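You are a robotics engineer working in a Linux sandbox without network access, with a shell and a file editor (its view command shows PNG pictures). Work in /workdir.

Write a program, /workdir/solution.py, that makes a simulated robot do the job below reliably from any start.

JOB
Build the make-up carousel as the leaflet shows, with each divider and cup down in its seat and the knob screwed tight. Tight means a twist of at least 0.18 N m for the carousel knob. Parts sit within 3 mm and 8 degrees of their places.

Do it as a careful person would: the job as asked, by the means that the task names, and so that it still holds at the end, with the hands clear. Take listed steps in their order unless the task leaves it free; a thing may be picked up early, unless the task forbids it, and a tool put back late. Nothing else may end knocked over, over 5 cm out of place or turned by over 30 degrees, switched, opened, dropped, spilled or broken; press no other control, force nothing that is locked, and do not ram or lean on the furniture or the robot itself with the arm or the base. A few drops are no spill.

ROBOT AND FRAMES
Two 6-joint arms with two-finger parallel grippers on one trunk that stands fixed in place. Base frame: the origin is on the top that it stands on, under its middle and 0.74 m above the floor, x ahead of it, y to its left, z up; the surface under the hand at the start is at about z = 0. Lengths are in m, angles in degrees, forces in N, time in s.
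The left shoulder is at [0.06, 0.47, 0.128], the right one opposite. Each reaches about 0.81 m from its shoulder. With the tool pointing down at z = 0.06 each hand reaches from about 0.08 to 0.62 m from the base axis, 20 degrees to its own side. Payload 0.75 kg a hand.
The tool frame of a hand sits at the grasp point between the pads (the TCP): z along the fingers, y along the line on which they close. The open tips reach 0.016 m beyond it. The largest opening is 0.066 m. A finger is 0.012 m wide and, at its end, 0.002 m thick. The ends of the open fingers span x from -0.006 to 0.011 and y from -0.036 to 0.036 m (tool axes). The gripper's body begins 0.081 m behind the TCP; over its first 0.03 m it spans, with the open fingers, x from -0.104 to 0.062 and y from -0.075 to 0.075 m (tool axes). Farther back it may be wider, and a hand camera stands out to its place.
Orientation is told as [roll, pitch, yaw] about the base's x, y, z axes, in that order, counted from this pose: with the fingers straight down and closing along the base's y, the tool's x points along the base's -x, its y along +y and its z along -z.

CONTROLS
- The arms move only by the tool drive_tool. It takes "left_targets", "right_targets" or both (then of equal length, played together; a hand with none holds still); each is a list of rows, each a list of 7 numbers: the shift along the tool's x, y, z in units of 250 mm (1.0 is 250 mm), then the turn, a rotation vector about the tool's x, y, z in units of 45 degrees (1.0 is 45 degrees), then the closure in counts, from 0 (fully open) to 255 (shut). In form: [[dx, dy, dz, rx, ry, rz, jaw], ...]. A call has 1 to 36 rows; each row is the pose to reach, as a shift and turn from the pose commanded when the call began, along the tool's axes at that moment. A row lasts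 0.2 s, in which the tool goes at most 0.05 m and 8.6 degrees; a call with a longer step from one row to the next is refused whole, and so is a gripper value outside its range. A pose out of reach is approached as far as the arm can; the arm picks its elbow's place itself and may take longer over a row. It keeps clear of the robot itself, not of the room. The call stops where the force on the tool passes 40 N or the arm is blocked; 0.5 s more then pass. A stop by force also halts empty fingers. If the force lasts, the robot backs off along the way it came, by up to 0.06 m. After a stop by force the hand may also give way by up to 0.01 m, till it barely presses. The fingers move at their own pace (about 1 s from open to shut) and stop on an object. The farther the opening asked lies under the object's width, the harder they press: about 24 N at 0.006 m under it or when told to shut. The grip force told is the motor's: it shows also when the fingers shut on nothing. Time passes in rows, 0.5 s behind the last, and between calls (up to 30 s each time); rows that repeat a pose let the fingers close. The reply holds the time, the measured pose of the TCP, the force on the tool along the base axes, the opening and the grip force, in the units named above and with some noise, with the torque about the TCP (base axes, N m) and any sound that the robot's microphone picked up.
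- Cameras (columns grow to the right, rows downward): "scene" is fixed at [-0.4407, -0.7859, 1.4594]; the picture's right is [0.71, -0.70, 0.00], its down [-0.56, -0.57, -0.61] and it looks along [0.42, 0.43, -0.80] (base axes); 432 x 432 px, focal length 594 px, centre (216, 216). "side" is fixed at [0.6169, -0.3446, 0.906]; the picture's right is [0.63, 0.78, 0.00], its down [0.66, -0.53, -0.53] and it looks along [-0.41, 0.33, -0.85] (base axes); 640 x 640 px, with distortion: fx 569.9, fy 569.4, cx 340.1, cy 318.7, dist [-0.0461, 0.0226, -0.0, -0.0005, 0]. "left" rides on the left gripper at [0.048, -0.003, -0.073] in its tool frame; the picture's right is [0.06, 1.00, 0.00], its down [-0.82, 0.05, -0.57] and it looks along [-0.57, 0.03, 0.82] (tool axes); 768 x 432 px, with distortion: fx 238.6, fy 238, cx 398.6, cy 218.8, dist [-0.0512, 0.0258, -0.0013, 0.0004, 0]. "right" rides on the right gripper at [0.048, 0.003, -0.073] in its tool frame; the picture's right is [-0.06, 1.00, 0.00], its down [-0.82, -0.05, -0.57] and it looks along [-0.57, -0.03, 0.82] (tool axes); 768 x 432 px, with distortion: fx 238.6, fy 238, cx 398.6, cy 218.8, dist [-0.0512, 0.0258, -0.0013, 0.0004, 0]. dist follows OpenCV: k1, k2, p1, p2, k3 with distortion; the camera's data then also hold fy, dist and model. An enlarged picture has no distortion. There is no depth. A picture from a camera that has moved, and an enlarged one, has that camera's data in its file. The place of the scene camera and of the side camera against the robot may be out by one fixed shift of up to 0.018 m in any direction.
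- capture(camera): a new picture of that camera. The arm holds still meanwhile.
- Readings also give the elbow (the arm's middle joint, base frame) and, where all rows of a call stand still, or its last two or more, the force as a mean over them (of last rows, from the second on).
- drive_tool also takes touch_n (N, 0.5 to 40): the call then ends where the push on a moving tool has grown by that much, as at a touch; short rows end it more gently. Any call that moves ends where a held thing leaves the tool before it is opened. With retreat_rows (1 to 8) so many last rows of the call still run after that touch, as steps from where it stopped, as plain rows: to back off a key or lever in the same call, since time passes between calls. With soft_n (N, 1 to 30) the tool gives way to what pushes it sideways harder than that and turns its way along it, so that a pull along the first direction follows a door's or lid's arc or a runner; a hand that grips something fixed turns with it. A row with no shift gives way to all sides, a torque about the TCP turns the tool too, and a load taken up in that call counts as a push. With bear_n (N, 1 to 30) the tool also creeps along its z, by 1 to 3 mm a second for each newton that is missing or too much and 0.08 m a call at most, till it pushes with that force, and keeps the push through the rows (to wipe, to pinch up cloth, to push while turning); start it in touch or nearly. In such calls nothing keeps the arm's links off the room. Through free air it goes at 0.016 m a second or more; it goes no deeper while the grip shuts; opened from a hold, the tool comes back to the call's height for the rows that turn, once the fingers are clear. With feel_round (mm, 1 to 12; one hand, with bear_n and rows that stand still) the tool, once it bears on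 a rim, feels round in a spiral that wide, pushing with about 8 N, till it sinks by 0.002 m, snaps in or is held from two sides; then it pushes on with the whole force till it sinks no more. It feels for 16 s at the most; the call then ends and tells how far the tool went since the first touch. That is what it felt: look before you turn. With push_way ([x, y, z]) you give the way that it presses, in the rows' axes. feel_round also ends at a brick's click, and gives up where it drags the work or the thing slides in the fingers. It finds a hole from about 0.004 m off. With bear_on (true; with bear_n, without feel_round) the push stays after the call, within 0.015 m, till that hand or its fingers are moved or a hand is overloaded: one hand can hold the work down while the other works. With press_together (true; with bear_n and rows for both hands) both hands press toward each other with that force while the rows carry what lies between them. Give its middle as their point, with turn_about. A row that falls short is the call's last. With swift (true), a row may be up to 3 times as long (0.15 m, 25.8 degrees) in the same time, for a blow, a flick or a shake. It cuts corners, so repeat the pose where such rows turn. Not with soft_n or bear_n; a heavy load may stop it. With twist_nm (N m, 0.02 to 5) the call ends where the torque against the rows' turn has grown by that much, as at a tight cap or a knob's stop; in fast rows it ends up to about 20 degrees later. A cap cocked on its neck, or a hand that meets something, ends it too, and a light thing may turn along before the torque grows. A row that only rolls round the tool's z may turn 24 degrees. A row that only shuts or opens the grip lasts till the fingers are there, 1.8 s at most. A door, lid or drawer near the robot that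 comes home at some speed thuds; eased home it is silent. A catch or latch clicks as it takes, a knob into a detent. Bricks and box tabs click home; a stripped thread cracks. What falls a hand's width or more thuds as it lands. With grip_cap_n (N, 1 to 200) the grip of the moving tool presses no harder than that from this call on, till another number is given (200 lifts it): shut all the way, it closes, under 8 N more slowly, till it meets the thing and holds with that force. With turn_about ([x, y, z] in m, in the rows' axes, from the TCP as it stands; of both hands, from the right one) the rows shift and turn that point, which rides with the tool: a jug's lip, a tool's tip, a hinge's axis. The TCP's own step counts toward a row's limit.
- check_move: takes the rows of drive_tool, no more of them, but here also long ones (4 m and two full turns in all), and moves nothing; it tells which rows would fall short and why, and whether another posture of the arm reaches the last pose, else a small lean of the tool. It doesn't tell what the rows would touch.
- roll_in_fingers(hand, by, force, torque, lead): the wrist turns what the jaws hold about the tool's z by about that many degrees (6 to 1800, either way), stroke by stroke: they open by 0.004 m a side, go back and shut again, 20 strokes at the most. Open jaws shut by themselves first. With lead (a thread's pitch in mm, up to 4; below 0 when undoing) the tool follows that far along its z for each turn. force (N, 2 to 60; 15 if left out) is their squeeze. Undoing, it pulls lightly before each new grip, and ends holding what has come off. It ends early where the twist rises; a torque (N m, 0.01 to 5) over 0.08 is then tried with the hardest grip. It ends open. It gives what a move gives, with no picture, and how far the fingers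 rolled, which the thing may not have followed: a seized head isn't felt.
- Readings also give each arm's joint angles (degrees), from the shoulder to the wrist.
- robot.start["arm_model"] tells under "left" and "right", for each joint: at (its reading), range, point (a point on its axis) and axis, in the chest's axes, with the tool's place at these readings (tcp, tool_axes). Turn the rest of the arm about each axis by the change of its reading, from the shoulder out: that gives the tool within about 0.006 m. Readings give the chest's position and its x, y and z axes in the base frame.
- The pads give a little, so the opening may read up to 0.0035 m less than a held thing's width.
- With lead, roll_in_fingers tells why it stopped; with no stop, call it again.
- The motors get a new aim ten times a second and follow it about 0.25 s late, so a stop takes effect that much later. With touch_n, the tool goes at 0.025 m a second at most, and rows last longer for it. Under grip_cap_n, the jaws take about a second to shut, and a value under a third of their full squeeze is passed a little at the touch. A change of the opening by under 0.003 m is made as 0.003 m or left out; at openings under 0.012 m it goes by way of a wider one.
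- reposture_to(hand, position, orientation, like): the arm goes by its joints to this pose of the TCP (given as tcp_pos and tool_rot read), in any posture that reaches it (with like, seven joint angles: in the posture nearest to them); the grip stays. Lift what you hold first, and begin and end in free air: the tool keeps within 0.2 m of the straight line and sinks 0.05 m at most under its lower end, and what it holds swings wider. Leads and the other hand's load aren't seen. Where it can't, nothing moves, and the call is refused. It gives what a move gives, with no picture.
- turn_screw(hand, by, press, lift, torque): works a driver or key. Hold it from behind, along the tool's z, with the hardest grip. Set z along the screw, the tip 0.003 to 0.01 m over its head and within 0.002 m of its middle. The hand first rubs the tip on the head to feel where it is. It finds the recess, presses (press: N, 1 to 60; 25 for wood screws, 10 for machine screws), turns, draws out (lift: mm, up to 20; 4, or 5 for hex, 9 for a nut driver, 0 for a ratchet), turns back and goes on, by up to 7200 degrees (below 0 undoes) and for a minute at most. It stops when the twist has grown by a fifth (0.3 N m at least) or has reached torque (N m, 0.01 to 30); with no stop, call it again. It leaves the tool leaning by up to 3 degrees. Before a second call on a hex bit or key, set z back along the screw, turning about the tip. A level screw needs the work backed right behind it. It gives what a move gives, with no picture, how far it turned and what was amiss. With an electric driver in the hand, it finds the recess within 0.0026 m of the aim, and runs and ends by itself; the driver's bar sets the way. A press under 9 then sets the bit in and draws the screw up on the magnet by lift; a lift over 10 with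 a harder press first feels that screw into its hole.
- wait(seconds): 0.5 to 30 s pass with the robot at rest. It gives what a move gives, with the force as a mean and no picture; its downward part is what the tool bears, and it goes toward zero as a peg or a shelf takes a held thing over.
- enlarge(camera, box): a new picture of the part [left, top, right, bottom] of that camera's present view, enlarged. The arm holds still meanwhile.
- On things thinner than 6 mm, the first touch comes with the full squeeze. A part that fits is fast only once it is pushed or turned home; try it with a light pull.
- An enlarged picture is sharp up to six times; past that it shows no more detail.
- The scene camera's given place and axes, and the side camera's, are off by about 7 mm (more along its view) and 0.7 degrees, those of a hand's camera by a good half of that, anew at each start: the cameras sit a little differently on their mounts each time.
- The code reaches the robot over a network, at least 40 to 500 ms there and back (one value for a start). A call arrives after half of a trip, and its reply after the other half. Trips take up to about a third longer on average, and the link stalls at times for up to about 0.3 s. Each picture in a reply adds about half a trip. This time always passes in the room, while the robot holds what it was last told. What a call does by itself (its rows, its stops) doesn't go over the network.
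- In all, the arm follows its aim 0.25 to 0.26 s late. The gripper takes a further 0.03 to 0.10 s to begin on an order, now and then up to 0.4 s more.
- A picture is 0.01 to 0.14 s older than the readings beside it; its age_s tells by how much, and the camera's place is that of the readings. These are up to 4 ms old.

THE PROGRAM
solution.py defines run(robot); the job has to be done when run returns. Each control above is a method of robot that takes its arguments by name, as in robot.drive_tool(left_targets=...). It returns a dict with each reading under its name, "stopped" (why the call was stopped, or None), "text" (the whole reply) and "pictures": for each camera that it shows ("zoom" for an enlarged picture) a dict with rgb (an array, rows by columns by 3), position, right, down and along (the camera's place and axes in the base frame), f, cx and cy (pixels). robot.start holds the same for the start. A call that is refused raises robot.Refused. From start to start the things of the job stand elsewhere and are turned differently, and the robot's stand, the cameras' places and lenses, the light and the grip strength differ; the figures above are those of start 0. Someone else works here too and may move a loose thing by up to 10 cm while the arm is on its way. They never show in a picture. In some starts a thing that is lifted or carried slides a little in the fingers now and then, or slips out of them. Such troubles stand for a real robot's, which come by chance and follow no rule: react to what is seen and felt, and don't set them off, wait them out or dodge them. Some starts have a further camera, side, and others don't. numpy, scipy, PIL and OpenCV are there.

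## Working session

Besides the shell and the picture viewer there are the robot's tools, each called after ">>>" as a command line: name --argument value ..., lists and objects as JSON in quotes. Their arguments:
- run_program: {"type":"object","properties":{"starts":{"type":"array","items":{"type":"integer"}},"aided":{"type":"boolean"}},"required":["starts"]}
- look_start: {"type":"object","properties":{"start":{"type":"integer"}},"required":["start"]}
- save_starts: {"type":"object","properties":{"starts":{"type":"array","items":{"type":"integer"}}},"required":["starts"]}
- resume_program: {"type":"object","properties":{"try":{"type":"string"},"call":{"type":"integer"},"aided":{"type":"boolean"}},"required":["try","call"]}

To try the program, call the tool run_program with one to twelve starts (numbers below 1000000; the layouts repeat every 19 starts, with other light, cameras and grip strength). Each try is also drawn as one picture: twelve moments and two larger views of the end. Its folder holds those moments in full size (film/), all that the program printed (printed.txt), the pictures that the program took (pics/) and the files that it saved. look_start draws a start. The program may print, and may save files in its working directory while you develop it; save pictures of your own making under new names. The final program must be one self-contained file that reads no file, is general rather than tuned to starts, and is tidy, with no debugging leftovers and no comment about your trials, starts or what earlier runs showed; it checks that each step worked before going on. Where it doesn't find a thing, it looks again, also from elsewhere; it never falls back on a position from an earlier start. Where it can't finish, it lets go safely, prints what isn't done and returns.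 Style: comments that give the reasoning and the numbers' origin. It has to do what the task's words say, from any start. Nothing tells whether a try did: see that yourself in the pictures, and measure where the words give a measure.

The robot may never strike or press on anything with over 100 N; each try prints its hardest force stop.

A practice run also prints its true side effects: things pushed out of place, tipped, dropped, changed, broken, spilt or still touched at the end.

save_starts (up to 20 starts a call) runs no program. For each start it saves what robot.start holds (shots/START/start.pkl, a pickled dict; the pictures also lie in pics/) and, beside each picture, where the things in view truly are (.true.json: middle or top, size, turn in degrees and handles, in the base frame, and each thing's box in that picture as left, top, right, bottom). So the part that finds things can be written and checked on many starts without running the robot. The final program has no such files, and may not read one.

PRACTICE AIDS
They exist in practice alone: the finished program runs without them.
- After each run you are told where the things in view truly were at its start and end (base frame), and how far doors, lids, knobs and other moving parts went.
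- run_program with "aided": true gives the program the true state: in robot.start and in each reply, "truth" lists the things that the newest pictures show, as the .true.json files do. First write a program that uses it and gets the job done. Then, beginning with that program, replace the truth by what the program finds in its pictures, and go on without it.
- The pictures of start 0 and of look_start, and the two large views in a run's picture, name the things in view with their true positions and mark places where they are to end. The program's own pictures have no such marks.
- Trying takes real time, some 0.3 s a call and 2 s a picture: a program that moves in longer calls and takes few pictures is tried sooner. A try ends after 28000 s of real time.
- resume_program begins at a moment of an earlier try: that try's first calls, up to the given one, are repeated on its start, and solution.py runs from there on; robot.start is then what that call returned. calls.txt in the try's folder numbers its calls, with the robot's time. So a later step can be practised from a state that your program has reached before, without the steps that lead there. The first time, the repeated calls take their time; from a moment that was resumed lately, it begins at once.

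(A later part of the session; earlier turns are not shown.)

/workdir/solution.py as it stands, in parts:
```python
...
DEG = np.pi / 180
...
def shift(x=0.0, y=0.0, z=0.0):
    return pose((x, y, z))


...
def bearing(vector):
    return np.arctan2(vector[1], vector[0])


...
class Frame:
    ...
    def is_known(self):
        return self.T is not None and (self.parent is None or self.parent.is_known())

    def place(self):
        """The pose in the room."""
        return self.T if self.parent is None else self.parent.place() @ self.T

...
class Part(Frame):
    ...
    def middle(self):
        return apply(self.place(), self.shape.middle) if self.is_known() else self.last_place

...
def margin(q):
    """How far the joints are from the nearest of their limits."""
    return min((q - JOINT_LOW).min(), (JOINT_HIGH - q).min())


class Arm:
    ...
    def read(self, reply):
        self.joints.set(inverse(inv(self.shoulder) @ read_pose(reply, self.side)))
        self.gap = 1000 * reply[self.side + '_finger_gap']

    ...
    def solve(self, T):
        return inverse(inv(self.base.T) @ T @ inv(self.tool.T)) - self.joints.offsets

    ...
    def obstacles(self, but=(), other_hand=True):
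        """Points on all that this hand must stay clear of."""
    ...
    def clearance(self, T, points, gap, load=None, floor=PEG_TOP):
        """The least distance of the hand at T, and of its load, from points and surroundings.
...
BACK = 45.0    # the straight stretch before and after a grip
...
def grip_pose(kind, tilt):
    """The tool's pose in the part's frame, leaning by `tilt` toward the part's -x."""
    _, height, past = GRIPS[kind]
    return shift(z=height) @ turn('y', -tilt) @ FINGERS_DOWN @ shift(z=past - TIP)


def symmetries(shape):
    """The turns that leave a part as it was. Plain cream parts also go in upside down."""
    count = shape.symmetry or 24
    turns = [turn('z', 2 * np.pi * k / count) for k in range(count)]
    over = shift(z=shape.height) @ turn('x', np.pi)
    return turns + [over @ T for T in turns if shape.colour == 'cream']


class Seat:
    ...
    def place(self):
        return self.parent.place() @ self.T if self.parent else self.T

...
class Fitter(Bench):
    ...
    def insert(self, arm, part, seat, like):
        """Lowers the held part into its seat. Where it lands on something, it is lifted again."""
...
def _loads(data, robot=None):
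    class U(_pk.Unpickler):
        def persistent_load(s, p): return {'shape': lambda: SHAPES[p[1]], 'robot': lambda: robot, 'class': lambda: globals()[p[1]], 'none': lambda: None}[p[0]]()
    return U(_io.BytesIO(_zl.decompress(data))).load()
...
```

```bash
cd /workdir; cat src/6_arm.py; ls runs/051_start133/s | tail -15
```

```text
# ---------------------------------------------------------------------------
# Moving an arm
# ---------------------------------------------------------------------------

# Within the joints' ranges, and away from a straight elbow or wrist, where control is poor.
JOINT_LOW = np.array([-170, -85, 20, -130, 14, -165]) * DEG
JOINT_HIGH = np.array([170, 78, 156, 130, 122, 165]) * DEG
JOINT_END = np.array([173, 80, 162, 173, 124, 173]) * DEG  # just short of the ranges' ends
ROW_SHIFT, ROW_TURN = 22.0, 4.5 * DEG  # under half a row's limit, leaving room for the lead
PEG_TOP = BOARD + 10                   # the pegs and rails on the boards
OVER_SMALL_PARTS = BOARD + 64
# How far each joint stays behind its aim for friction, measured in slow moves to and fro.
FRICTION = np.array([0.1, 0.5, 0.25, 0.1, 0.15, 0.1]) * DEG
SHOULDER_STEP = np.array([0, 0.2, 0, 0, 0, 0]) * DEG
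TOUCH = 7.5  # N upward; going down through free air, friction alone reads up to 5 N
# By check_move, the robot keeps the hand's rail and camera about so far from the axis of the
# arm's own base, and the forearm's axis so far from the middle of the trunk.
RAIL_BERTH, CAMERA_BERTH, TRUNK_BERTH = 98.0, 82.0, 50.0
CAMERA_MOUNT = {'left': (47.8, -2.8, -72.9), 'right': (47.8, 2.8, -72.9)}
POLE = np.array([(45 * np.cos(a), 45 * np.sin(a), z)
                 for a in np.arange(-4, 5) * 22 * DEG for z in range(0, 420, 15)])


class Trouble(Exception):
    """A step went wrong in a way that calls for a fresh look and another go."""


def read_pose(reply, side):
    rotation = Rotation.from_euler('xyz', reply[side + '_tool_rot'], degrees=True).as_matrix()
    return pose(1000 * np.array(reply[side + '_tcp_pos']), rotation) @ FINGERS_DOWN


def distance_between(A, B):
    """The shift and the turn from one pose to another, as two magnitudes."""
    v = to_vector(inv(A) @ B)
    return norm(v[:3]), norm(v[3:])


def margin(q):
    """How far the joints are from the nearest of their limits."""
    return min((q - JOINT_LOW).min(), (JOINT_HIGH - q).min())


class Arm:
    """One arm. Its joint angles q are those that the motors read; tool poses are the true ones."""

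    def __init__(self, scene, robot, side):
        self.scene, self.robot, self.side = scene, robot, side
        self.shoulder = pose(SHOULDER[side])
        self.command = read_pose(robot.start, side)
        self.lens = robot.start['pictures'][side]
        self.mount = pose(CAMERA_MOUNT[side], (inv(self.command) @ camera_pose(self.lens))[:3, :3])
        self.skews = []  # how far the camera's place in each picture was from that by the readings
        # The errors to learn: the base's seat, the joints' zeros and the camera's mount, sized by
        # the robot's description, and a small rest that changes with the posture.
        self.base = Frame(scene, None, self.shoulder, spread(4, 1.5, 0.4, 0.1))
        self.joints = Joints(scene, self.base, np.array([1.3, 0.6, 0.6, 3.5, 1.2, 4]) * DEG)
        self.tool = Frame(scene, self.joints, IDENTITY, spread(0.25, 0.25, 0.08, 0.08))
        self.camera = Frame(scene, self.tool, self.mount, spread(3.5, 3.5, 0.45, 0.45))
        self.jaw, self.held = 0, None
        self.failures = []  # tool poses at which something went wrong
        self.refusals = 0   # how often the held part has refused to go in
        self.reply = robot.start
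        self.read(robot.start)
        self.last_seen = self.q
        self.forget_aim()
        scene.arms.append(self)

    @property
    def q(self):
        return self.joints.q

    def read(self, reply):
        self.joints.set(inverse(inv(self.shoulder) @ read_pose(reply, self.side)))
        self.gap = 1000 * reply[self.side + '_finger_gap']

    def pose_at(self, q):
        return self.base.T @ forward(q + self.joints.offsets) @ self.tool.T

    def solve(self, T):
        return inverse(inv(self.base.T) @ T @ inv(self.tool.T)) - self.joints.offsets

    def heading(self, point):
        """The direction from the shoulder to a point."""
        return bearing(point - self.shoulder[:3, 3])

    def drive(self, aims, **options):
        """Sends tool poses, as the motors count them, as rows. True if they all ran."""
        for first in range(0, len(aims), 36):
            chunk = aims[first:first + 36]
            rows = [(to_vector(inv(self.command) @ T) / np.repeat([250, 45 * DEG], 3)).tolist()
                    + [self.jaw] for T in chunk]
            try:
                self.reply = self.robot.drive_tool(**{self.side + '_targets': rows}, **options)
            except self.robot.Refused as refusal:
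                self.forget_aim()
                raise Trouble(f'a move was refused: {refusal}')
            self.command = chunk[-1]
            for arm in self.scene.arms:
                arm.read(self.reply)
            if self.reply['stopped'] or any('out of reach' in key for key in self.reply):
                self.command = read_pose(self.reply, self.side)
                self.forget_aim()
                return False
        return True

    def forget_aim(self):
        self.wanted, self.lead, self.bias = self.q, np.zeros(6), np.zeros(6)

    def follow(self, path, gain=0.5, **options):
        """Goes through joint positions, leading each joint by its friction and its past error.

        False if it ends early at the twist that the options ask for.
        """
        if not self.touches():
            self.bias = np.clip(self.bias + gain * (self.wanted - self.q), -2 * DEG, 2 * DEG)
        aims = []
        for q in path:
            far, wide = distance_between(forward(self.wanted), forward(q))
            count = int(max(far / ROW_SHIFT, max(wide, *abs(q - self.wanted)) / ROW_TURN))
            # The lead swings over gradually: a joint that hardly has to move must not be jerked.
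            self.lead = np.clip(self.lead + 4 * (q - self.wanted), -FRICTION, FRICTION)
            aims += [self.shoulder @ forward(between + self.lead + self.bias)
                     for between in np.linspace(self.wanted, q, count + 2)[1:]]
            self.wanted = q
        # After a long way the arm needs two more rows to come to rest.
        through = self.drive(aims + aims[-1:] * 2 * (len(aims) > 1), **options)
        if self.held and not self.grips(self.held):
            raise Trouble(f'the {self.held.kind} has slipped out')
        if not through and 'torque' not in str(self.reply['stopped']):
            raise Trouble(f'the {self.side} arm: {self.reply["stopped"] or "out of reach"}')
        return through

    def grips(self, part):
        return self.gap > 0.4 * GRIPS[part.kind][0]

    def tip(self, T):
        """Where the load's underside, or else the TCP, is with the tool at T."""
        return (T @ self.held.T if self.held else T)[:3, 3]

    def error(self):
        return self.tip(self.tool.place()) - self.tip(self.aim())

    def touches(self):
        return self.reply[self.side + '_force'][2] > TOUCH

    def aim(self):
        """The tool pose that the arm was last sent to."""
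        return self.pose_at(self.wanted)

    def line(self, T, start=None, step=15):
        """Joint positions on the straight way to the tool pose T, as far as the joints go."""
        start = self.aim() if start is None else start
        way = to_vector(inv(start) @ T)
        count = 1 + int(max(norm(way[:3]) / step, norm(way[3:]) / (3 * DEG)))
        path = [self.solve(start @ from_vector(way * k / count)) for k in range(count + 1)]
        return list(np.clip(np.unwrap(path, axis=0)[1:], -JOINT_END, JOINT_END))

    def go(self, T):
        self.follow(self.line(T))

    def creep(self, T, step):
        """Goes down to T in short steps, each correcting the last. False at a touch."""
        if (abs(self.solve(T)) > JOINT_END).any():
            raise Trouble(f'the {self.side} arm does not reach')
        for q in self.line(T, step=step):
            self.follow([q])
            if self.touches() or self.error()[2] > 9:
                return False
        return True

    def settle(self, T, within):
        """Corrects until the readings are within so many mm of T, sideways."""
        for _ in range(6 if within >= 1 else 12):
            self.go(T)
            if norm(self.error()[:2]) < within or self.touches():
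                break

    def enter(self, T):
        """Takes the load's tip down through its place at T within some 0.5 mm. False at a touch.

        The joints stick, and then slip by 1 or 2 mm. So it corrects sideways till it happens to be
        in line, and then lowers by the shoulder alone, with the other joints slack and so at rest.
        """
        down = self.tip(self.pose_at(self.solve(T) + SHOULDER_STEP)) - self.tip(T)
        for tries in range(60):
            miss = self.tip(self.tool.place()) - self.tip(T)
            height = miss[2]
            miss -= down * height / down[2]
            if height < -3:
                self.wanted, self.bias = self.q, self.bias + self.wanted - self.q
                return True
            if height > 0.5 and norm(miss) > 0.6 + 0.02 * tries:
                miss[2] = min(0, height - 2)
                self.follow([self.solve(shift(*-0.7 * miss) @ self.aim())], gain=0)
            else:
                self.lead[SHOULDER_STEP == 0] = 0
                self.follow([self.wanted + SHOULDER_STEP], gain=0)
            if self.touches() or norm(self.error()) > 9:
                break
        return False

    def relax(self, bias):
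        """Goes back to the corrections that suited free air, so as to push on nothing."""
        self.forget_aim()
        self.bias = bias
        self.follow([self.q])

    def open_to(self, gap):
        """The fingers' counts run from 0 at the full opening to 255 when shut."""
        self.jaw = float(np.clip(255 * (1 - gap / OPEN), 0, 255))
        self.drive([self.command] * 2)

    def obstacles(self, but=(), other_hand=True):
        """Points on all that this hand must stay clear of."""
        points = [apply(part.place(), part.shape.cloud)
                  for part in self.scene.known(but=[self.held, *but])]
        for other in self.scene.arms:
            if other is not self and other_hand:
                points += [apply(other.tool.place(), body.cloud + offset)
                           for body, offset in hand_bodies(other.gap)]
        return np.vstack(points + [POLE])

    def clearance(self, T, points, gap, load=None, floor=PEG_TOP):
        """The least distance of the hand at T, and of its load, from points and surroundings.

        A lower floor than the pegs' tops counts for the fingers alone. The leaflet rises from
        x = 500 and leans away from the robot.
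        """
        points = apply(inv(T), points)
        points = points[norm(points - [0, 0, -50], axis=1) < (240 if load else 160)]
        base = apply(inv(T) @ self.shoulder, np.linspace((0, 0, 0), (0, 0, -128), 9))
        links = np.linspace(self.shoulder[:2, 3], apply(T, [0, 0, -HAND_LENGTH])[:2], 30)
        least = min(40, HAND_BODY[0].distance(base).min() - RAIL_BERTH,
                    HAND_CAMERA.distance(base).min() - CAMERA_BERTH,
                    norm(links, axis=1).min() - TRUNK_BERTH)
        for body, offset in hand_bodies(gap):
            x, _, z = apply(T, body.corners + offset).T
            least = min(least, z.min() - (floor if offset.any() else max(floor, PEG_TOP)),
                        (510 + 0.4 * z - x).min(), body.distance(points - offset).min(initial=40))
        if load:
            hull = load.shape.hull
            least = min(least, apply(T @ load.T, hull.corners)[:, 2].min() - floor,
                        hull.distance(apply(inv(load.T), points)).min(initial=least))
        return least

    def raised(self, q, height):
        """The posture q with the tool lifted to `height`, drawn in as far as the reach asks."""
        T = self.pose_at(q)
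        T[2, 3] = max(T[2, 3], height)
        inward = self.shoulder[:2, 3] - T[:2, 3]
        while self.solve(T)[2] < min(q[2], 28 * DEG) - 1e-3:
            T[:2, 3] += 3 * inward / norm(inward)
        return np.clip(self.solve(T), -JOINT_END, JOINT_END)

    def travel(self, T):
        """Goes to T: up, across and down, no higher than it takes to pass 15 mm clear of all."""
        points, goal = self.obstacles(), self.solve(T)
        self.failures.append(T)  # till it has been reached

        def room(q):
            return self.clearance(self.pose_at(q), points, self.gap, self.held)

        wanted = min(15, room(self.q) - 2, room(goal) - 2)
        lowest, best = min(self.aim()[2, 3], T[2, 3]), (-np.inf, None)
        if norm(self.aim()[:2, 3] - T[:2, 3]) > 40:  # small parts may have been moved unseen
            lowest = max(lowest, OVER_SMALL_PARTS + (TIP if self.held is None else 60))
        for height in lowest + np.arange(0, 260, 20):
            above_start, above_goal = self.raised(self.wanted, height), self.raised(goal, height)
            count = 2 + int(abs(above_goal - above_start).max() / (2.2 * DEG))
            across = list(np.linspace(above_start, above_goal, count))
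            path = (self.line(self.pose_at(above_start)) + across[1:]
                    + self.line(T, self.pose_at(above_goal)))
            # Only near its ends may the way be as narrow as it is there.
            spare = np.inf
            for k, q in enumerate(path):
                spare = min(spare, room(q) - min(15, wanted + 4 * min(k, len(path) - 1 - k)))
                if spare < best[0]:
                    break
            best = max(best, (spare, path), key=lambda option: option[0])
            if spare >= 0:
                break
        if min(best[0] + 15, room(goal)) < -5:  # the bodies are drawn some millimetres too large
            raise Trouble(f'the {self.side} hand has no free way')
        self.follow(best[1])
        self.failures.pop()

    def look(self, points=None):
        """A picture, enlarged to what it takes to show these points, or all above the fingers."""
        box = np.array([[96.0, 0], [700, 340]])
        if points is not None:
            seen = apply(inv(self.camera.place()), points)
            flat = seen[:, :2] / np.maximum(seen[:, 2:], 10)
            flat = flat * (1 + self.lens['dist'][0] * np.minimum((flat**2).sum(1), 1))[:, None]
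            pixels = np.clip(flat * self.lens['f'] + [self.lens['cx'], self.lens['cy']],
                             0, [768, 432])
            # The picture comes back as 16 : 9, and sharp up to six times.
            rows = np.clip(max(np.ptp(pixels, axis=0) * [9 / 16, 1]) + 12, 80, 432)
            half = np.array([8 / 9, 0.5]) * rows
            middle = np.clip((pixels.min(0) + pixels.max(0)) / 2, half, [768, 432] - half)
            box = np.array([middle - half, middle + half])
        reply = self.robot.enlarge(camera=self.side, box=box.round().astype(int).ravel().tolist())
        picture = reply['pictures']['zoom']
        # The arm creeps on a little after a reading, so the picture tells the posture better. The
        # places in the pictures are off by a steady millimetre or so against the readings.
        tool = inv(self.shoulder) @ camera_pose(picture) @ inv(self.mount)
        self.skews.append((tool - forward(self.q))[:3, 3])
        self.arrive(inverse(shift(*-np.mean(self.skews, 0)) @ tool))
        return View(self, picture)

    def arrive(self, q):
        """Sets the posture of a picture. The unmodelled rest fades over some 25 degrees of it."""
        kept = np.exp(-norm(q - self.last_seen) / (25 * DEG))
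        self.joints.set(q)
        self.last_seen = q
        self.tool.T = from_vector(kept * to_vector(self.tool.T))
        self.scene.covariance[self.tool.slots] *= kept
        self.scene.covariance[:, self.tool.slots] *= kept
        self.tool.loosen(self.tool.sigma * np.sqrt(1 - kept**2))

    def attitude(self, point, swing, tilt):
        """A tool orientation, swung from the direction to the point and tilted outward."""
        return turn('z', self.heading(point) + swing) @ turn('y', -tilt) @ FINGERS_DOWN

    def viewpoint(self, point, distance, swing=0.0, tilt=15 * DEG, floor=PEG_TOP):
        """A free pose near the given one from which the point shows well clear of the fingers."""
        points = self.obstacles()
        # The part of the picture above the fingertips lies about 12 degrees off the tool's z.
        sight = np.array([-np.sin(12 * DEG), 0, np.cos(12 * DEG)])
        changes = itertools.product((0, 30, 60, 110), (0, 20, -20, 45, -45), (0, 10, -10, 20, 35))
        for farther, aside, flatter in sorted(changes, key=lambda c: c[0] + abs(c[1]) + abs(c[2])):
            T = self.attitude(point, swing + aside * DEG, tilt + flatter * DEG)
            T[:3, 3] = point - T[:3, :3] @ (sight * (distance + farther) + self.mount[:3, 3])
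            if (margin(self.solve(T)) > 0
                    and self.clearance(T, points, self.gap, self.held, floor) > 18):
                return T
        return None

m130.pkl
m191.pkl
m257.pkl
m337.pkl
m412.pkl
m439.pkl
m515.pkl
m544.pkl
m619.pkl
m652.pkl
m727.pkl
m794.pkl
m869.pkl
m936.pkl
m999.pkl
```

```bash
cd /workdir; cat src/7_job.py; cat src/2_shapes.py; cat dev/tail.py
```

```text
# ---------------------------------------------------------------------------
# Getting to know the arms and the table
# ---------------------------------------------------------------------------

KIT = {'foot': 1, 'turntable': 1, 'cup tray': 1, 'cup': 4, 'dish': 1, 'knob': 1, 'divider': 4,
       'ring': 1, 'sleeve': 2}
POST_TOP = 170.0  # nothing on the table is higher, so above it a hand may move unseeing
UNSURE = spread(8, 5, 10, 10)
CONFIRMED = 1.1   # the trust in a part that has fitted in two pictures
# Pictures of these spots, each some 300 mm across, cover the work area.
SPOTS = [(200, -330), (150, -130), (300, -200), (440, -90), (300, -20),
         (430, 90), (260, 130), (220, 250), (220, 380), (400, -380), (400, 380), (110, 100)]
# The cells of a map of the work area, at half the pegs' height.
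CELL = 3
MAP = np.moveaxis(np.mgrid[0:520:CELL, -560:560:CELL, BOARD + 4:BOARD + 5][..., 0], 0, -1)


class Bench:
    """Both arms and all parts: finds the parts, and keeps track of them."""

    def __init__(self, robot):
        self.robot, self.scene = robot, Scene()
        self.left, self.right = (Arm(self.scene, robot, side) for side in ('left', 'right'))
        self.kit = {kind: [Part(self.scene, kind) for _ in range(count)]
                    for kind, count in KIT.items()}
        self.foot, self.turntable, self.tray, self.dish, self.knob = (
            self.kit[kind][0] for kind in ('foot', 'turntable', 'cup tray', 'dish', 'knob'))
        self.clutter = np.full(MAP.shape[:2], 0.25)  # 0 is bare, 1 an edge; unseen lies between

    def park(self, arm):
        home = shift(300, 0.72 * arm.shoulder[1, 3], 260)
        if norm(arm.tool.place()[:3, 3] - home[:3, 3]) > 20:
            arm.travel(home @ arm.attitude(home[:3, 3], 0, 10 * DEG))

    def outline(self, camera, parts):
        """Points that bound these parts, with room for how unsure they are from this camera."""
        points = []
        for part in parts:
            doubt = 2.5 * np.sqrt(np.diag(self.scene.expect(camera, part)[1])[:3].max()) + 3
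            corners = part.shape.hull.corners
            outward = corners - part.shape.middle
            points.append(apply(part.place(),
                                corners + doubt * outward / norm(outward, axis=1)[:, None]))
        return np.concatenate(points)

    def other(self, arm):
        return self.right if arm is self.left else self.left

    def nearer(self, point):
        return self.left if point[1] > 0 else self.right

    def clashes(self, shape, T):
        """The parts that one more at T would lie in. A small one may have fallen into a tray."""
        small = shape.colour in ('dark', 'green', 'gold')
        return [part for part in self.scene.known() if not (small and part.shape.colour == 'pink')
                if part.shape.hull.distance(apply(inv(part.place()) @ T, [shape.middle]))[0] < 7
                or shape.hull.distance(apply(inv(T), [part.middle()]))[0] < 7]

    def discover(self, view, kind):
        """Seeks parts of a kind all over the picture. Better fits oust poorer ones."""
        shape = SHAPES[kind]
        for score, T in view.search(kind):
            place = view.camera.place() @ T
            clashing = self.clashes(shape, place)
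            part = min(self.kit[kind], key=lambda part: (part not in clashing, part.trust))
            if clashing:  # it may be the same part, lying otherwise than was thought
                better = (clashing == [part] and part.parent is None and score > part.score
                          and abs(place[:3, 2] @ part.T[:3, 2]) < 0.9)
            else:
                better = score > part.trust
            if (better and score > GOOD_FIT + 0.05
                    and in_work_area(shape, apply(place, shape.middle))
                    and abs(apply(place, shape.cloud)[:, 2].min() - 3) < 25):
                part.reset(None, place, UNSURE)
                part.trust = 0
                view.take(part, T, score)

    def calibrate(self, arm):
        """Learns the arm's errors from a big tray that lies level on the board at its side."""
        side = np.sign(arm.shoulder[1, 3])
        trays = [tray for tray in (self.turntable, self.tray)
                 if not tray.is_known() or self.nearer(tray.middle()) is arm]
        self.park(self.other(arm))
        # The middle of that half of the work area first, then its borders.
        for x, y in 2 * [(370, 260), (330, 130), (330, 380), (220, 260), (430, 200)]:
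            for tray in trays:
                tray.lose()
            arm.travel(arm.viewpoint(np.array([x, side * y, 0]), 400, floor=POST_TOP))
            view = arm.look()
            tray = max(trays, key=lambda tray: [score for score, _ in view.search(tray.kind)])
            self.discover(view, tray.kind)
            if tray.is_known() and self.circle(arm, tray, [(arm.q, view.measurement)]):
                return True
        raise Trouble(f'the {arm.side} hand finds no tray')

    def circle(self, arm, part, log):
        """Adds views from all round to the log. False if the part has been moved meanwhile."""
        side = np.sign(arm.shoulder[1, 3])
        for swing, tilt in (0, 5), (45, 20), (-45, 10), (-30, 35), (75, 5), (10, 40), (-75, 20):
            self.replay(arm, part, log)
            T = arm.viewpoint(apply(part.place(), [0, 0, 25]), 300, side * swing * DEG, tilt * DEG,
                              floor=POST_TOP - 15)
            if T is not None:
                arm.travel(T)
                view = arm.look(self.outline(arm.camera, [part]))
                if not view.track(part) or view.surprised:
                    return False
                log.append((arm.q, view.measurement))
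        self.replay(arm, part, log)
        return True

    def replay(self, arm, part, log):
        """Errors of several degrees are not small: the filter starts over from its best guess."""
        now = arm.q
        for _ in range(2):
            for frame in arm.base, arm.joints, arm.tool, arm.camera:
                frame.reset(frame.parent, frame.T, frame.sigma)
            level = shift(*part.T[:2, 3], BOARD) @ turn('z', bearing(part.T[:, 0]))
            part.reset(None, level, spread(50, 0.2, 0.05, 20))
            for q, measurement in log:
                arm.arrive(q)
                self.scene.update(arm.camera, part, *measurement)
        arm.arrive(now)

    def note_clutter(self, view):
        """Maps the edges that show between the parts: pegs, rails and the boards' borders."""
        points = apply(inv(view.camera.place()), MAP)
        shown = view.inside(view.project(points))
        shown[shown] = view.unobstructed(points[shown])
        shown = cv2.erode(shown.astype(np.uint8), np.ones((3, 3))) > 0
        columns, rows = view.project(points[shown]).astype(int).T
        edges = cv2.blur(np.max(view.directions, 0), (5, 5))[rows, columns]
        self.clutter[shown] += 0.7 * (edges - self.clutter[shown])

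    def clutter_at(self, points):
        cells = np.round((points[:, :2] - MAP[0, 0, :2]) / CELL).astype(int)
        rows, columns = np.clip(cells, 0, np.array(self.clutter.shape) - 1).T
        return np.sort(self.clutter[rows, columns])[-4:].mean()

    def scan(self, spot, swing, distance):
        """Looks down at a spot: checks the loose parts that show there, and seeks lost ones."""
        arm = self.nearer(spot)
        self.park(self.other(arm))
        T = arm.viewpoint(spot, distance, swing, 5 * DEG, floor=90)
        if T is None:
            return
        arm.travel(T)
        view = arm.look(spot + 0.45 * distance * np.r_[np.eye(3)[:2], -np.eye(3)[:2]])
        sought = [kind for kind in KIT if min(part.trust for part in self.kit[kind]) < CONFIRMED]
        for part in self.scene.known():
            shown = view.coverage(part.shape, self.scene.expect(arm.camera, part)[0], part)
            if part.parent is None and shown > 0.6 and not view.track(part) and shown > 0.8:
                part.lose()
                sought += [part.kind] * (part.kind not in sought)
        for kind in sought:
            self.discover(view, kind)
        self.note_clutter(view)

    def survey(self, needed):
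        """Seeks lost parts till each has been seen a second time, from elsewhere.

        What isn't found is left till its kind is needed: other parts may be hiding it till then.
        """
        def doubtful():
            return [part for part in self.scene.parts if part.trust < CONFIRMED
                    and (not part.given_up or part.kind in ('foot', needed))]

        for swing in np.array([0, 45, -45, 20, -20]) * DEG:
            for spot in [part.last_place for part in doubtful() if part.last_place is not None]:
                self.scan(spot * [1, 1, 0], swing, 300)
            for x, y in SPOTS:
                if any(part.trust < GOOD_FIT + 0.15 for part in doubtful()):
                    self.scan(np.array([x, y, 0]), swing, 300)
            for aside in np.array([50, -50]) * DEG:
                for part in doubtful():
                    if 0 < part.trust < CONFIRMED:
                        self.scan(part.middle(), swing + aside, 230)
        for part in doubtful():
            part.given_up = True
        for kind in 'foot', needed:
            if not any(part.is_known() and part.seat is None for part in self.kit[kind]):
                raise Trouble(f'no {kind} is to be found')

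    def observe(self, arm, parts):
        view = arm.look(self.outline(arm.camera, parts))
        return [view.track(part) for part in parts]

    def find_carousel(self):
        """Looks at the carousel from above. If it has been pushed or moved, it is sought widely."""
        top = next((part for part in (self.tray, self.turntable) if part.seat), self.foot)
        arm = min(self.scene.arms, key=lambda arm: (arm.held is not None,
                                                    arm is not self.nearer(top.middle())))
        self.park(self.other(arm))
        for doubt, swing in (3, 0), (3, 40), (50, -40), (0, 0):
            self.foot.loosen(spread(doubt, 0, 0, 0))
            T = arm.viewpoint(top.middle(), 330, swing * DEG, floor=POST_TOP + 20)
            if T is not None:
                arm.travel(T)
                if self.observe(arm, [top])[0]:
                    return
        top.lose()
        if top.is_known():
            raise Trouble('the carousel is not to be found')

# ---------------------------------------------------------------------------
# Shapes of the parts and of the hand
# ---------------------------------------------------------------------------

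class Shape:
    """A part as sampled edges, to match with pictures, and solids, which hide what is behind.

    Its origin is the middle of its underside and z is its axis. Where an edge borders a narrow
    top face, `dark` points to the darker side: that tells apart two edges 2 mm from each other.
    """

    def __init__(self, colour, radius, height, symmetry):
        self.colour, self.radius, self.height = colour, radius, height
        self.symmetry = symmetry  # equal positions in one turn about z; 0 for a round part
        self.middle = np.array([0, 0, height / 2])
        self.reach = np.hypot(radius, height / 2)
        self.edges = np.zeros((0, 3, 3))  # per sample: point, tangent, dark
        self.barrels, self.solids = [], []

    def add(self, points, tangents, dark):
        samples = np.stack(np.broadcast_arrays(points, tangents, dark), 1)
        self.edges = np.concatenate([self.edges, samples])

    def circle(self, radius, z, dark=0, at=(0, 0)):
        count = int(14 * np.sqrt(radius))
        angle = np.linspace(0, 2 * np.pi, count, endpoint=False)
        out = np.c_[np.cos(angle), np.sin(angle), np.zeros(count)]
        self.add(out * radius + [*at, z], np.cross([0, 0, 1], out), out * dark)

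    def line(self, a, b, dark=(0, 0, 0), copies=1):
        """A straight edge, with copies evenly spaced round z."""
        a, b = np.array(a, float), np.array(b, float)
        points = np.linspace(a, b, int(2.4 * np.sqrt(norm(b - a))))
        for k in range(copies):
            R = turn('z', 2 * np.pi * k / copies)[:3, :3]
            self.add(points @ R.T, R @ (b - a) / norm(b - a), R @ dark)

    def square(self, half, z, dark=0):
        """The straight stretches of a square with rounded corners."""
        self.line((half, -0.75 * half, z), (half, 0.75 * half, z), (dark, 0, 0), copies=4)

    def tube(self, radius, low, high, bore=0, at=(0, 0), outline=False):
        self.solids.append((through_disc, np.array(at), radius, bore, low, high))
        if outline:
            self.barrels.append((radius, low + 1.5, high - 1.5))

    def block(self, half, low, high, bore=0, at=(0, 0)):
        self.solids.append((through_rectangle, np.array(at), np.array(half), bore, low, high))

    def samples(self, eye):
        """The edge samples that the part itself leaves visible from `eye`."""
        found = [self.edges]
        for radius, low, high in self.barrels:
            graze = np.arccos(radius / max(radius, norm(eye[:2])))
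            for angle in bearing(eye) + np.array([graze, -graze]):
                side = np.zeros((int(2.4 * np.sqrt(high - low)), 3, 3))
                side[:, 0, :2] = radius * np.cos(angle), radius * np.sin(angle)
                side[:, 0, 2], side[:, 1, 2] = np.linspace(low, high, len(side)), 1
                found.append(side)
        found = np.concatenate(found)
        return found[~self.hides(found[:, 0], eye)]

    def cloud(self):
        """Points about 5 mm apart on the edges and walls, to keep the hand away from."""
        points = [self.edges[:, 0]]
        for through, at, outer, _, low, high in self.solids:
            angle = np.linspace(0, 2 * np.pi, 8 + int(np.max(outer)), endpoint=False)
            out = np.c_[np.cos(angle), np.sin(angle)] + 1e-6
            wall = at + out * through(0 * out, out, outer)[1][:, None]
            points += [np.c_[wall, np.full(len(wall), z)] for z in np.arange(high, low, -8)]
        points = np.concatenate(points)
        return points[np.unique(np.round(points / 4), axis=0, return_index=True)[1]]

    def hull(self):
        """A simple convex body round the part: its outermost points in 50 directions."""
        directions = [(np.cos(a), np.sin(a), z) for a in np.arange(12) * 30 * DEG
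                      for z in (-2, -0.5, 0.5, 2)] + [(0, 0, 1), (0, 0, -1)]
        return Convex(self.cloud[np.unique((self.cloud @ np.transpose(directions)).argmax(0))])

    def hides(self, points, eye, grow=-0.25):
        """Which points lie behind a solid. Solids shrink a little so as not to hide their edges."""
        rays = eye - points
        rays[abs(rays) < 1e-6] = 1e-6
        hidden = np.zeros(len(points), bool)
        for through, at, outer, bore, low, high in self.solids:
            flat = points[:, :2] - at, rays[:, :2]
            enter, leave = through(*flat, outer + grow)
< truncated lines 295-373 >
...ape.line((10.5, 10.5, 5), (10.5, 10.5, shape.height - 1), copies=4)
    shape.block((10.5, 10.5), 0, shape.height, bore=6.25)
    return shape


def cup_tray_shape():
    shape = with_hub(tray_shape(74, 11.4, 20))
    for seat in itertools.product((SEAT, -SEAT), repeat=2):
        shape.circle(19.05, 12.6, dark=1, at=seat)
        shape.circle(16.6, 12.6, dark=-1, at=seat)
        shape.tube(19.05, 0, 12.6, bore=16.6, at=seat)
    return shape


def sleeve_shape():
    shape = Shape('cream', 15, 34, 4)
    for half, z in (11, 34), (7.3, 34), (6.3, 33), (11, 0), (7.3, 0), (6.3, 1):
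        shape.square(half, z)
    shape.line((10.5, 10.5, 2), (10.5, 10.5, 32), copies=4)
    shape.block((10.5, 10.5), 0, 34, bore=7.3)
    shape.block((10.5, 10.5), 1, 33, bore=6.3)
    return shape


def divider_shape():
    shape = Shape('cream', 31.5, 58, 2)
    for side in 1, -1:
        shape.line((side * 31.4, 1.9, 6), (side * 31.4, 1.9, 52), copies=2)
    for z in 0.2, 57.8:
        shape.line((-25, 1.9, z), (25, 1.9, z), copies=2)
    shape.block((31.4, 1.9), 0.2, 57.8)
    return shape


def cup_shape():
    shape = Shape('green', 16, 46, 0)
    shape.circle(16, 46, dark=1)
    shape.circle(14.4, 46, dark=-1)
    shape.circle(16, 1)
    shape.circle(14.4, FLOOR)
    shape.tube(16, 1, 46, bore=14.4, outline=True)
    shape.tube(15, 1, FLOOR)
    return shape


def knob_shape():
    shape = Shape('gold', 15, 31, 0)
    for radius, z in (10.4, 0), (10.4, 14.5), (15, 17.1), (15, 28.2):
        shape.circle(radius, z)
    shape.tube(10.4, 0, 16, outline=True)
    shape.tube(15, 17.1, 28.2, outline=True)
    shape.tube(10, 28, 30)  # the dome
    return shape


FLOOR = 3.0             # thickness of the trays' floors
SEAT = 50 / np.sqrt(2)  # the cups' seats lie 50 mm out, on the hub's diagonals
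SHAPES = {'foot': foot_shape(), 'ring': ring_shape(), 'turntable': turntable_shape(),
          'sleeve': sleeve_shape(), 'divider': divider_shape(), 'cup tray': cup_tray_shape(),
          'cup': cup_shape(), 'dish': with_hub(tray_shape(28, 9.4, 16)), 'knob': knob_shape()}


class Convex:
    """The convex hull of some corners, as the planes of its faces."""

    def __init__(self, corners):
        self.corners = np.array(corners, float)
        self.planes = np.unique(ConvexHull(self.corners).equations.round(4), axis=0)

    def cloud(self):
        """Points on the lines between the corners."""
        pairs = itertools.combinations(self.corners, 2)
        return np.vstack([np.linspace(a, b, 2 + int(norm(b - a) / 25)) for a, b in pairs])

    def heights(self, points):
        return points @ self.planes[:, :3].T + self.planes[:, 3]

    def distance(self, points):
        """Never more than the true distance; below zero inside."""
        return self.heights(points).max(1)

    def hides(self, points, eye, grow):
        start, end = self.heights(points) - grow, self.heights(eye) - grow
        with np.errstate(divide='ignore', invalid='ignore'):
            crossing = start / (start - end)
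        enter = np.where(start > 0, np.where(end > 0, 2, crossing), 0).max(1)
        return enter < np.where((start <= 0) & (end > 0), crossing, 1).min(1)


def box(x, y, z):
    return Convex(list(itertools.product(x, y, z)))


# The hand in its tool frame, within the envelope of the robot's description, as pictures show it.
TIP = 16.0
OPEN = 66.0
HAND_BODY = [box((-24, 24), (-77, 77), (-120, -79)),     # rail
             box((-44, 27), (-26, 26), (-140, -80)),     # housing
             box((-116, -44), (-25, 25), (-136, -82)),   # box on the far side
             box((-32, 32), (-32, 32), (-230, -140))]    # wrist
HAND_CAMERA = box((20, 63), (-12, 12), (-98, -71))
# A finger is a wedge. Each section is z, the ends in x, and its inner and outer face from the pad.
FINGER_SECTIONS = [(TIP, -6.5, 6.5, 0, 3), (-40, -24, 20, 5, 25), (-54, -28, 28, 6, 26),
                   (-80, -24, 24, 6, 26)]
FINGERS = {sign: [Convex([(x, sign * y, z) for z, x0, x1, y0, y1 in pair
                          for x in (x0, x1) for y in (y0, y1)])
                  for pair in zip(FINGER_SECTIONS, FINGER_SECTIONS[1:])] for sign in (1, -1)}


def finger_bodies(gap):
    """The convex pieces of both fingers, each with its offset in the tool frame."""
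    return [(piece, np.array([0, sign * gap / 2, 0]))
            for sign in (1, -1) for piece in FINGERS[sign]]


def hand_bodies(gap):
    return finger_bodies(gap) + [(body, np.zeros(3)) for body in HAND_BODY + [HAND_CAMERA]]


# ======================= development only =======================
import pickle as _pk, os as _os, time as _time, sys as _sys
np.set_printoptions(precision=2, suppress=True, linewidth=200)
_S = dict(n=0, view=None, notes=[], t0=_time.process_time())
def _log(*a):
    with open('dev.log', 'a') as f: print(*a, file=f)
def _flush():
    v = _S['view']
    if v is None: return
    im = v.raw[:, :, ::-1].copy()
    for shape, T, col, txt, S in _S['notes']:
        if len(S):
            U = v.project(apply(T, S[:, 0]))
            for u in U: cv2.circle(im, tuple(np.round(np.clip(u, -999, 1999) * 16).astype(int)), 12, col, -1, cv2.LINE_AA, 4)
            cv2.putText(im, txt, tuple(np.clip(U.min(0), 12, 700).astype(int).tolist()), 0, 0.45, col, 1, cv2.LINE_AA)
    cv2.putText(im, f"{_S['n']} {v.arm.side}", (3, 425), 0, 0.6, (255, 255, 255), 2)
    _os.makedirs('v', exist_ok=True); cv2.imwrite(f"v/{_S['n']:03d}.jpg", im, [1, 88]); _S['view'] = None
def _wrap(cls, name):
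    def deco(f):
        orig = getattr(cls, name); setattr(cls, name, lambda *a, **k: f(orig, *a, **k))
    return deco
@_wrap(View, '__init__')
def _(o, self, arm, picture):
    _flush(); o(self, arm, picture); self.raw = picture['rgb']; _S.update(n=_S['n'] + 1, view=self, notes=[]); _S['scene'] = arm.scene
    if 'calls' in _S: _snap(f"{_S['n']:03d}")
    _log(f"-- view {_S['n']} {arm.side} f={self.f:.0f} call {_S.get('calls')} cpu {_time.process_time() - _S['t0']:.0f}")
@_wrap(View, 'match')
def _(o, self, part, expected, cov):
    score, T = o(self, part, expected, cov)
    if score is not None:
        S = self.visible(part.shape, T, part)
        _S['notes'].append((part.shape, T, (0, 255, 0) if score >= GOOD_FIT else (0, 0, 255), f'{part.kind} {score:.2f}', S))
        _log(f'   match {part.kind} {score:.2f} n={len(S)} d', to_vector(inv(expected) @ T) / spread(1, 1, 1, 1), 'sd', np.sqrt(np.diag(cov)) / spread(1, 1, 1, 1))
    return score, T
@_wrap(View, 'search')
def _(o, self, kind):
    r = o(self, kind); shape = SHAPES[kind]; done = []
    for k, (sc, T) in enumerate(r):
        W = self.camera.place() @ T; m = apply(W, shape.middle)
        if sc < (0.5 if k else 0.4) or any(norm(m - d) < 12 for d in done): continue
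        done.append(m)
        _S['notes'].append((shape, T, (255, 255, 0) if sc >= GOOD_FIT + .05 else (255, 0, 255), f'{kind}? {sc:.2f}', self.visible(shape, T)))
        _log(f'   search {kind} {sc:.2f}', m.round(), f'lean {lean(W) / DEG:.0f} cov {self.coverage(shape, T):.2f} col {self.colour_share(shape, T):.2f}')
    return r
@_wrap(Part, 'lose')
def _(o, self):
    if self.is_known(): _log('   LOSE', self.kind, self.middle().round())
    o(self)
@_wrap(Scene, 'update')
def _(o, self, camera, part, *a, **k):
    r = o(self, camera, part, *a, **k)
    if not r: _log('   SURPRISE', part.kind)
    return r
import io as _io, zlib as _zl
def _dumps(obj):
    class P(_pk.Pickler):
        def persistent_id(s, o):
            if isinstance(o, Shape): return ('shape', next(k for k, v in SHAPES.items() if v is o))
            if o is _S.get('robot'): return ('robot', 0)
            if isinstance(o, type) and globals().get(o.__name__) is o and o.__module__ == Shape.__module__: return ('class', o.__name__)
            if isinstance(o, np.ndarray) and o.ndim == 3 and o.dtype == np.uint8: return ('none', 0)
    b = _io.BytesIO(); P(b).dump(obj); return _zl.compress(b.getvalue(), 1)
def _loads(data, robot=None):
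    class U(_pk.Unpickler):
        def persistent_load(s, p): return {'shape': lambda: SHAPES[p[1]], 'robot': lambda: robot, 'class': lambda: globals()[p[1]], 'none': lambda: None}[p[0]]()
    return U(_io.BytesIO(_zl.decompress(data))).load()
def _snap(name):
    _os.makedirs('s', exist_ok=True); open(f's/{name}.pkl', 'wb').write(_dumps((_S['calls'], _S['bench'])))
@_wrap(Bench, '__init__')
def _(o, self, robot):
    _S['bench'] = self; _S['robot'] = robot; o(self, robot)
def _things(r):
    t = r.get('truth') or []
    if isinstance(t, dict): t = t.get('things') or [x for v in t.values() for x in (v.get('things', []) if isinstance(v, dict) else v if isinstance(v, list) else [])]
    if 'truth' in r and 'shown' not in _S: _S['shown'] = 1; _log('TRUTH', str(r['truth'])[:300])
    return [x for x in t if isinstance(x, dict) and 'centre' in x]
class _Rec:
    def __init__(s, robot): s.r = robot; s.start = robot.start; s.Refused = robot.Refused; s.f = open('rec.txt', 'w'); s.t = open('truth.txt', 'w'); _S['calls'] = 0
    def __getattr__(s, name):
        def call(**k):
            r = getattr(s.r, name)(**k); _S['calls'] += 1; _S['last'] = r
            if name != 'enlarge': print(repr((_S['calls'], name, {x: v for x, v in k.items() if 'targets' not in x}, {x: v for x, v in r.items() if x not in ('pictures', 'text', 'truth') and 'chest' not in x and 'elbow' not in x})), file=s.f, flush=True)
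            for t in _things(r):
                key = (t['name'], tuple(t['centre']), t.get('tilt'), t.get('yaw'))
                if key not in _S.setdefault('seen', set()):
                    _S['seen'].add(key); print(_S['calls'], t['name'], (1000 * np.array(t['centre'])).round().astype(int).tolist(), 'tilt', t.get('tilt'), 'yaw', t.get('yaw'), file=s.t, flush=True)
            if r.get('stopped'): _log('   STOPPED', _S['calls'], r['stopped'])
            odd = [x for x in r if x not in s.start and x not in ('stopped', 'text', 'pictures', 'truth') and 'mean' not in x and 'joints allow' not in x and 'cy of its own' not in x and 'so far' not in x]
            if odd: _log('   NOTE', _S['calls'], {x: r[x] for x in odd})
            return r
        return call
def _state():
    sc = _S.get('scene')
    if not sc: return
    for a in sc.arms: _log(a.side, 'off', a.joints.offsets / DEG, 'mount', to_vector(inv(a.mount) @ a.camera.T) / spread(1, 1, 1, 1), 'sd', np.sqrt(np.diag(sc.covariance)[a.camera.slots])[:3], 'base', to_vector(inv(a.shoulder) @ a.base.T) / spread(1, 1, 1, 1))
    for p in sc.parts: _log('PART', p.kind, *(() if not p.is_known() else (p.middle(), f'lean {lean(p.place()) / DEG:.1f} yaw {bearing(p.place()[:, 0]) / DEG:.0f}')))
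def _resume(robot):
    """The snapshot, among those embedded as _SNAPS, whose arms stand as robot.start says."""
    import base64
    options = [_loads(base64.b64decode(d), robot) for d in _SNAPS]
    calls, job = min(options, key=lambda o: sum(norm(a.q - inverse(inv(a.shoulder) @ read_pose(robot.start, a.side))) for a in o[1].scene.arms))
    _S.update(calls=calls, bench=job, robot=robot, scene=job.scene)
    for a in job.scene.arms: a.read(robot.start)
    return job
_run = run
def run(robot):
    import traceback
    open('dev.log', 'w').close()
    try: _run(_Rec(robot))
    except Exception: _log(traceback.format_exc())
    finally: _flush(); _state(); _log(f"cpu {_time.process_time() - _S['t0']:.0f}")
def _rel():
    c = _S.get('ins')
    if not c: return ''
    part, seat, like = c
    return f"miss {to_vector(inv(seat.place()) @ part.place() @ inv(like)) / spread(1, 1, 1, 1)}" if part.T is not None else ''
@_wrap(Arm, 'follow')
def _(o, self, path, *a, **k):
    try: return o(self, path, *a, **k)
    finally:
        e = self.tool.place()[:3, 3] - self.pose_at(path[-1])[:3, 3]
        _log(f"   move {_S['calls']} {self.side} n={len(path)} at {self.tool.place()[:3, 3].round(1)} err {e} F {self.reply[self.side + '_force']} gap {self.gap:.1f}", _rel() if self.held else '')
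@_wrap(Arm, 'open_to')
def _(o, self, gap):
    o(self, gap); _log(f"   jaw {_S['calls']} {self.side} {gap:.1f} -> {self.gap:.1f} grip {self.reply[self.side + '_gripper_force']}")
@_wrap(Fitter, 'insert')
def _(o, self, arm, part, seat, like):
    _S['ins'] = part, seat, like; _log('== insert', part.kind, 'in hand', to_vector(part.T @ _S['hold']) / spread(1, 1, 1, 1)); return o(self, arm, part, seat, like)
@_wrap(Fitter, 'check')
def _(o, self, *a):
    r = o(self, *a); _log('   CHECK', _rel()); return r
@_wrap(Fitter, 'fetch')
def _(o, self, arm, part, hold, *a):
    _S['ins'] = None; _S['hold'] = hold; T = part.place() @ hold
    _log('== fetch', part.kind, arm.side, part.middle().round(), f'tilt {180 - lean(hold) / DEG:.0f} q', (arm.solve(T) / DEG).round()); return o(self, arm, part, hold, *a)
@_wrap(Fitter, 'mount')
def _(o, self, kind, *a):
    _snap(f"m{_S['calls']}"); _log('== mount', kind, 'call', _S['calls']); return o(self, kind, *a)
@_wrap(Fitter, 'spin')
def _(o, self, h, a):
    _S['ins'] = None; _snap(f"m{_S['calls']}"); _log('== spin', h.kind, round(a / DEG), 'call', _S['calls']); return o(self, h, a)
@_wrap(Job, 'build')
def _(o, self):
    o(self); _snap(f"m{_S['calls']}"); _log('== built call', _S['calls'])
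@_wrap(Job, 'stroke')
def _(o, self, arm, *a):
    r = o(self, arm, *a); _log('== stroke', _S['calls'], r, a[-1], f'q {(arm.q / DEG).round()}', self.knob.seat.miss(self.knob)[0]); return r
@_wrap(Job, 'fasten')
def _(o, self):
    _S['ins'] = None; _snap(f"m{_S['calls']}"); _log('== fasten call', _S['calls']); return o(self)
@_wrap(Trouble, '__init__')
def _(o, self, *a): _log('!! TROUBLE', *a); o(self, *a)
@_wrap(Arm, 'drive')
def _(o, self, aims, **k):
    q0 = self.q; qa = [inverse(inv(self.shoulder) @ T) for T in [self.command] + aims]; r = o(self, aims, **k)
    with open('arm.txt', 'a') as f:
        print(repr((_S['calls'], self.side, self.reply['time'], self.held and self.held.kind, (q0 / DEG).round(3).tolist(), (np.array(qa) / DEG).round(3).tolist(), (self.q / DEG).round(3).tolist(), self.reply[self.side + '_force'], self.reply[self.side + '_moment'])), file=f)
    return r
@_wrap(Fitter, 'set_down')
def _(o, self, arm):
    _S['ins'] = None; _log('== set down call', _S['calls']); return o(self, arm)
@_wrap(Job, 'leaning')
def _(o, self):
    _S['ins'] = None; _snap(f"m{_S['calls']}"); _log('== leaning call', _S['calls']); r = o(self)
    t = [x for x in _things(_S['last']) if 'divider' in x['name']]
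    for s in self.slots:
        d = s.part; near = [x for x in t if norm(1000 * np.array(x['centre']) - d.middle()) < 20]
        _log('== LEAN', f'az {bearing(s.place()[:, 0]) / DEG:.0f}', s.miss(d)[0], f'{s.miss(d)[1] / DEG:.1f}', 'sd %.1f' % (np.sqrt(self.scene.covariance[d.slots, d.slots][3, 3]) / DEG), 'true', [x['tilt'] for x in near])
    return r
@_wrap(Job, 'pinch')
def _(o, self, *a):
    _log('== pinch call', _S['calls']); r = o(self, *a); _log('== pinched', r and r.side, _S['calls']); return r
```

```bash
cd /workdir; cat > /tmp/h.py <<'E'
import sys; sys.path.insert(0,'/workdir')
import solution as S, numpy as np, itertools, os
from solution import *
os.chdir('/tmp')
calls, job = S._loads(open('/workdir/runs/051_start133/s/250.pkl','rb').read())
for n in range(245,262):
    calls, job = S._loads(open(f'/workdir/runs/051_start133/s/{n}.pkl','rb').read())
    if job.dish.is_known() and job.dish.middle()[1]>-20: break
print(n, calls, job.dish.middle(), job.foot.middle())
part=job.dish
for arm in job.scene.arms:
    pts=arm.obstacles(other_hand=False)
    for k,like in enumerate(symmetries(part.shape)):
        row=[]
        for tilt in range(-70,71,10):
            hold=like@grip_pose('dish',tilt*DEG); T=part.place()@hold
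            poses=[T,T@shift(z=-BACK),shift(z=BACK)@T]
            reach=min(margin(arm.solve(P)) for P in poses)/DEG
            room=min(arm.clearance(P,pts,34,floor=-1) for P in poses)
            row.append(f'{tilt}:{reach:.0f}/{room:.0f}')
        print(arm.side, round(bearing((part.place()@like)[:,0])/DEG), ' '.join(row))
E
python3 /tmp/h.py; cat shots/0/*scene*.true.json 2>/dev/null | head -c 1500; ls shots | head -30
```

```text
249 1135 [468.05   0.93   7.54] [326.61  30.16  24.89]
left -85 -70:-23/-83 -60:-20/-59 -50:-20/-34 -40:-20/-15 -30:-20/-9 -20:-20/-4 -10:-20/0 0:-20/2 10:-20/-3 20:10/-9 30:19/-11 40:22/-10 50:23/-7 60:22/-18 70:19/-36
left 5 -70:-20/-210 -60:-20/-183 -50:-20/-164 -40:-20/-139 -30:-20/-109 -20:-20/-77 -10:-20/-57 0:-20/-34 10:-20/-8 20:-7/-11 30:12/-13 40:15/-25 50:15/-26 60:13/-31 70:10/-36
left 95 -70:19/-82 -60:22/-58 -50:23/-33 -40:22/-10 -30:19/-11 -20:10/-9 -10:-20/-3 0:-20/2 10:-20/0 20:-20/-4 30:-20/-9 40:-20/-15 50:-20/-22 60:-20/-29 70:-23/-37
left -175 -70:10/-83 -60:13/-59 -50:15/-34 -40:15/-26 -30:12/-24 -20:-7/-25 -10:-20/-24 0:-20/-24 10:-20/-7 20:-20/-20 30:-20/-46 40:-20/-86 50:-20/-133 60:-20/-175 70:-20/-210
right -85 -70:15/-83 -60:18/-59 -50:20/-34 -40:19/-15 -30:17/-9 -20:7/-4 -10:-20/0 0:-20/2 10:-20/-3 20:-20/-9 30:-20/-11 40:-20/-10 50:-20/-7 60:-20/-18 70:-20/-36
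right 5 -70:-20/-210 -60:-20/-183 -50:-20/-164 -40:-20/-139 -30:-20/-109 -20:-20/-77 -10:-20/-57 0:-20/-34 10:-20/-8 20:8/-11 30:18/-13 40:20/-25 50:20/-26 60:19/-31 70:16/-36
right 95 -70:-20/-82 -60:-20/-58 -50:-20/-33 -40:-20/-10 -30:-20/-11 -20:-20/-9 -10:-20/-3 0:-20/2 10:-20/0 20:7/-4 30:17/-9 40:19/-15 50:20/-22 60:18/-29 70:15/-37
right -175 -70:16/-83 -60:19/-59 -50:20/-34 -40:20/-26 -30:18/-24 -20:8/-25 -10:-20/-24 0:-20/-24 10:-20/-7 20:-20/-20 30:-20/-46 40:-20/-86 50:-20/-133 60:-20/-175 70:-20/-210
0
1
10
11
12
13
14
15
16
17
18
2
3
4
5
6
7
8
9
```

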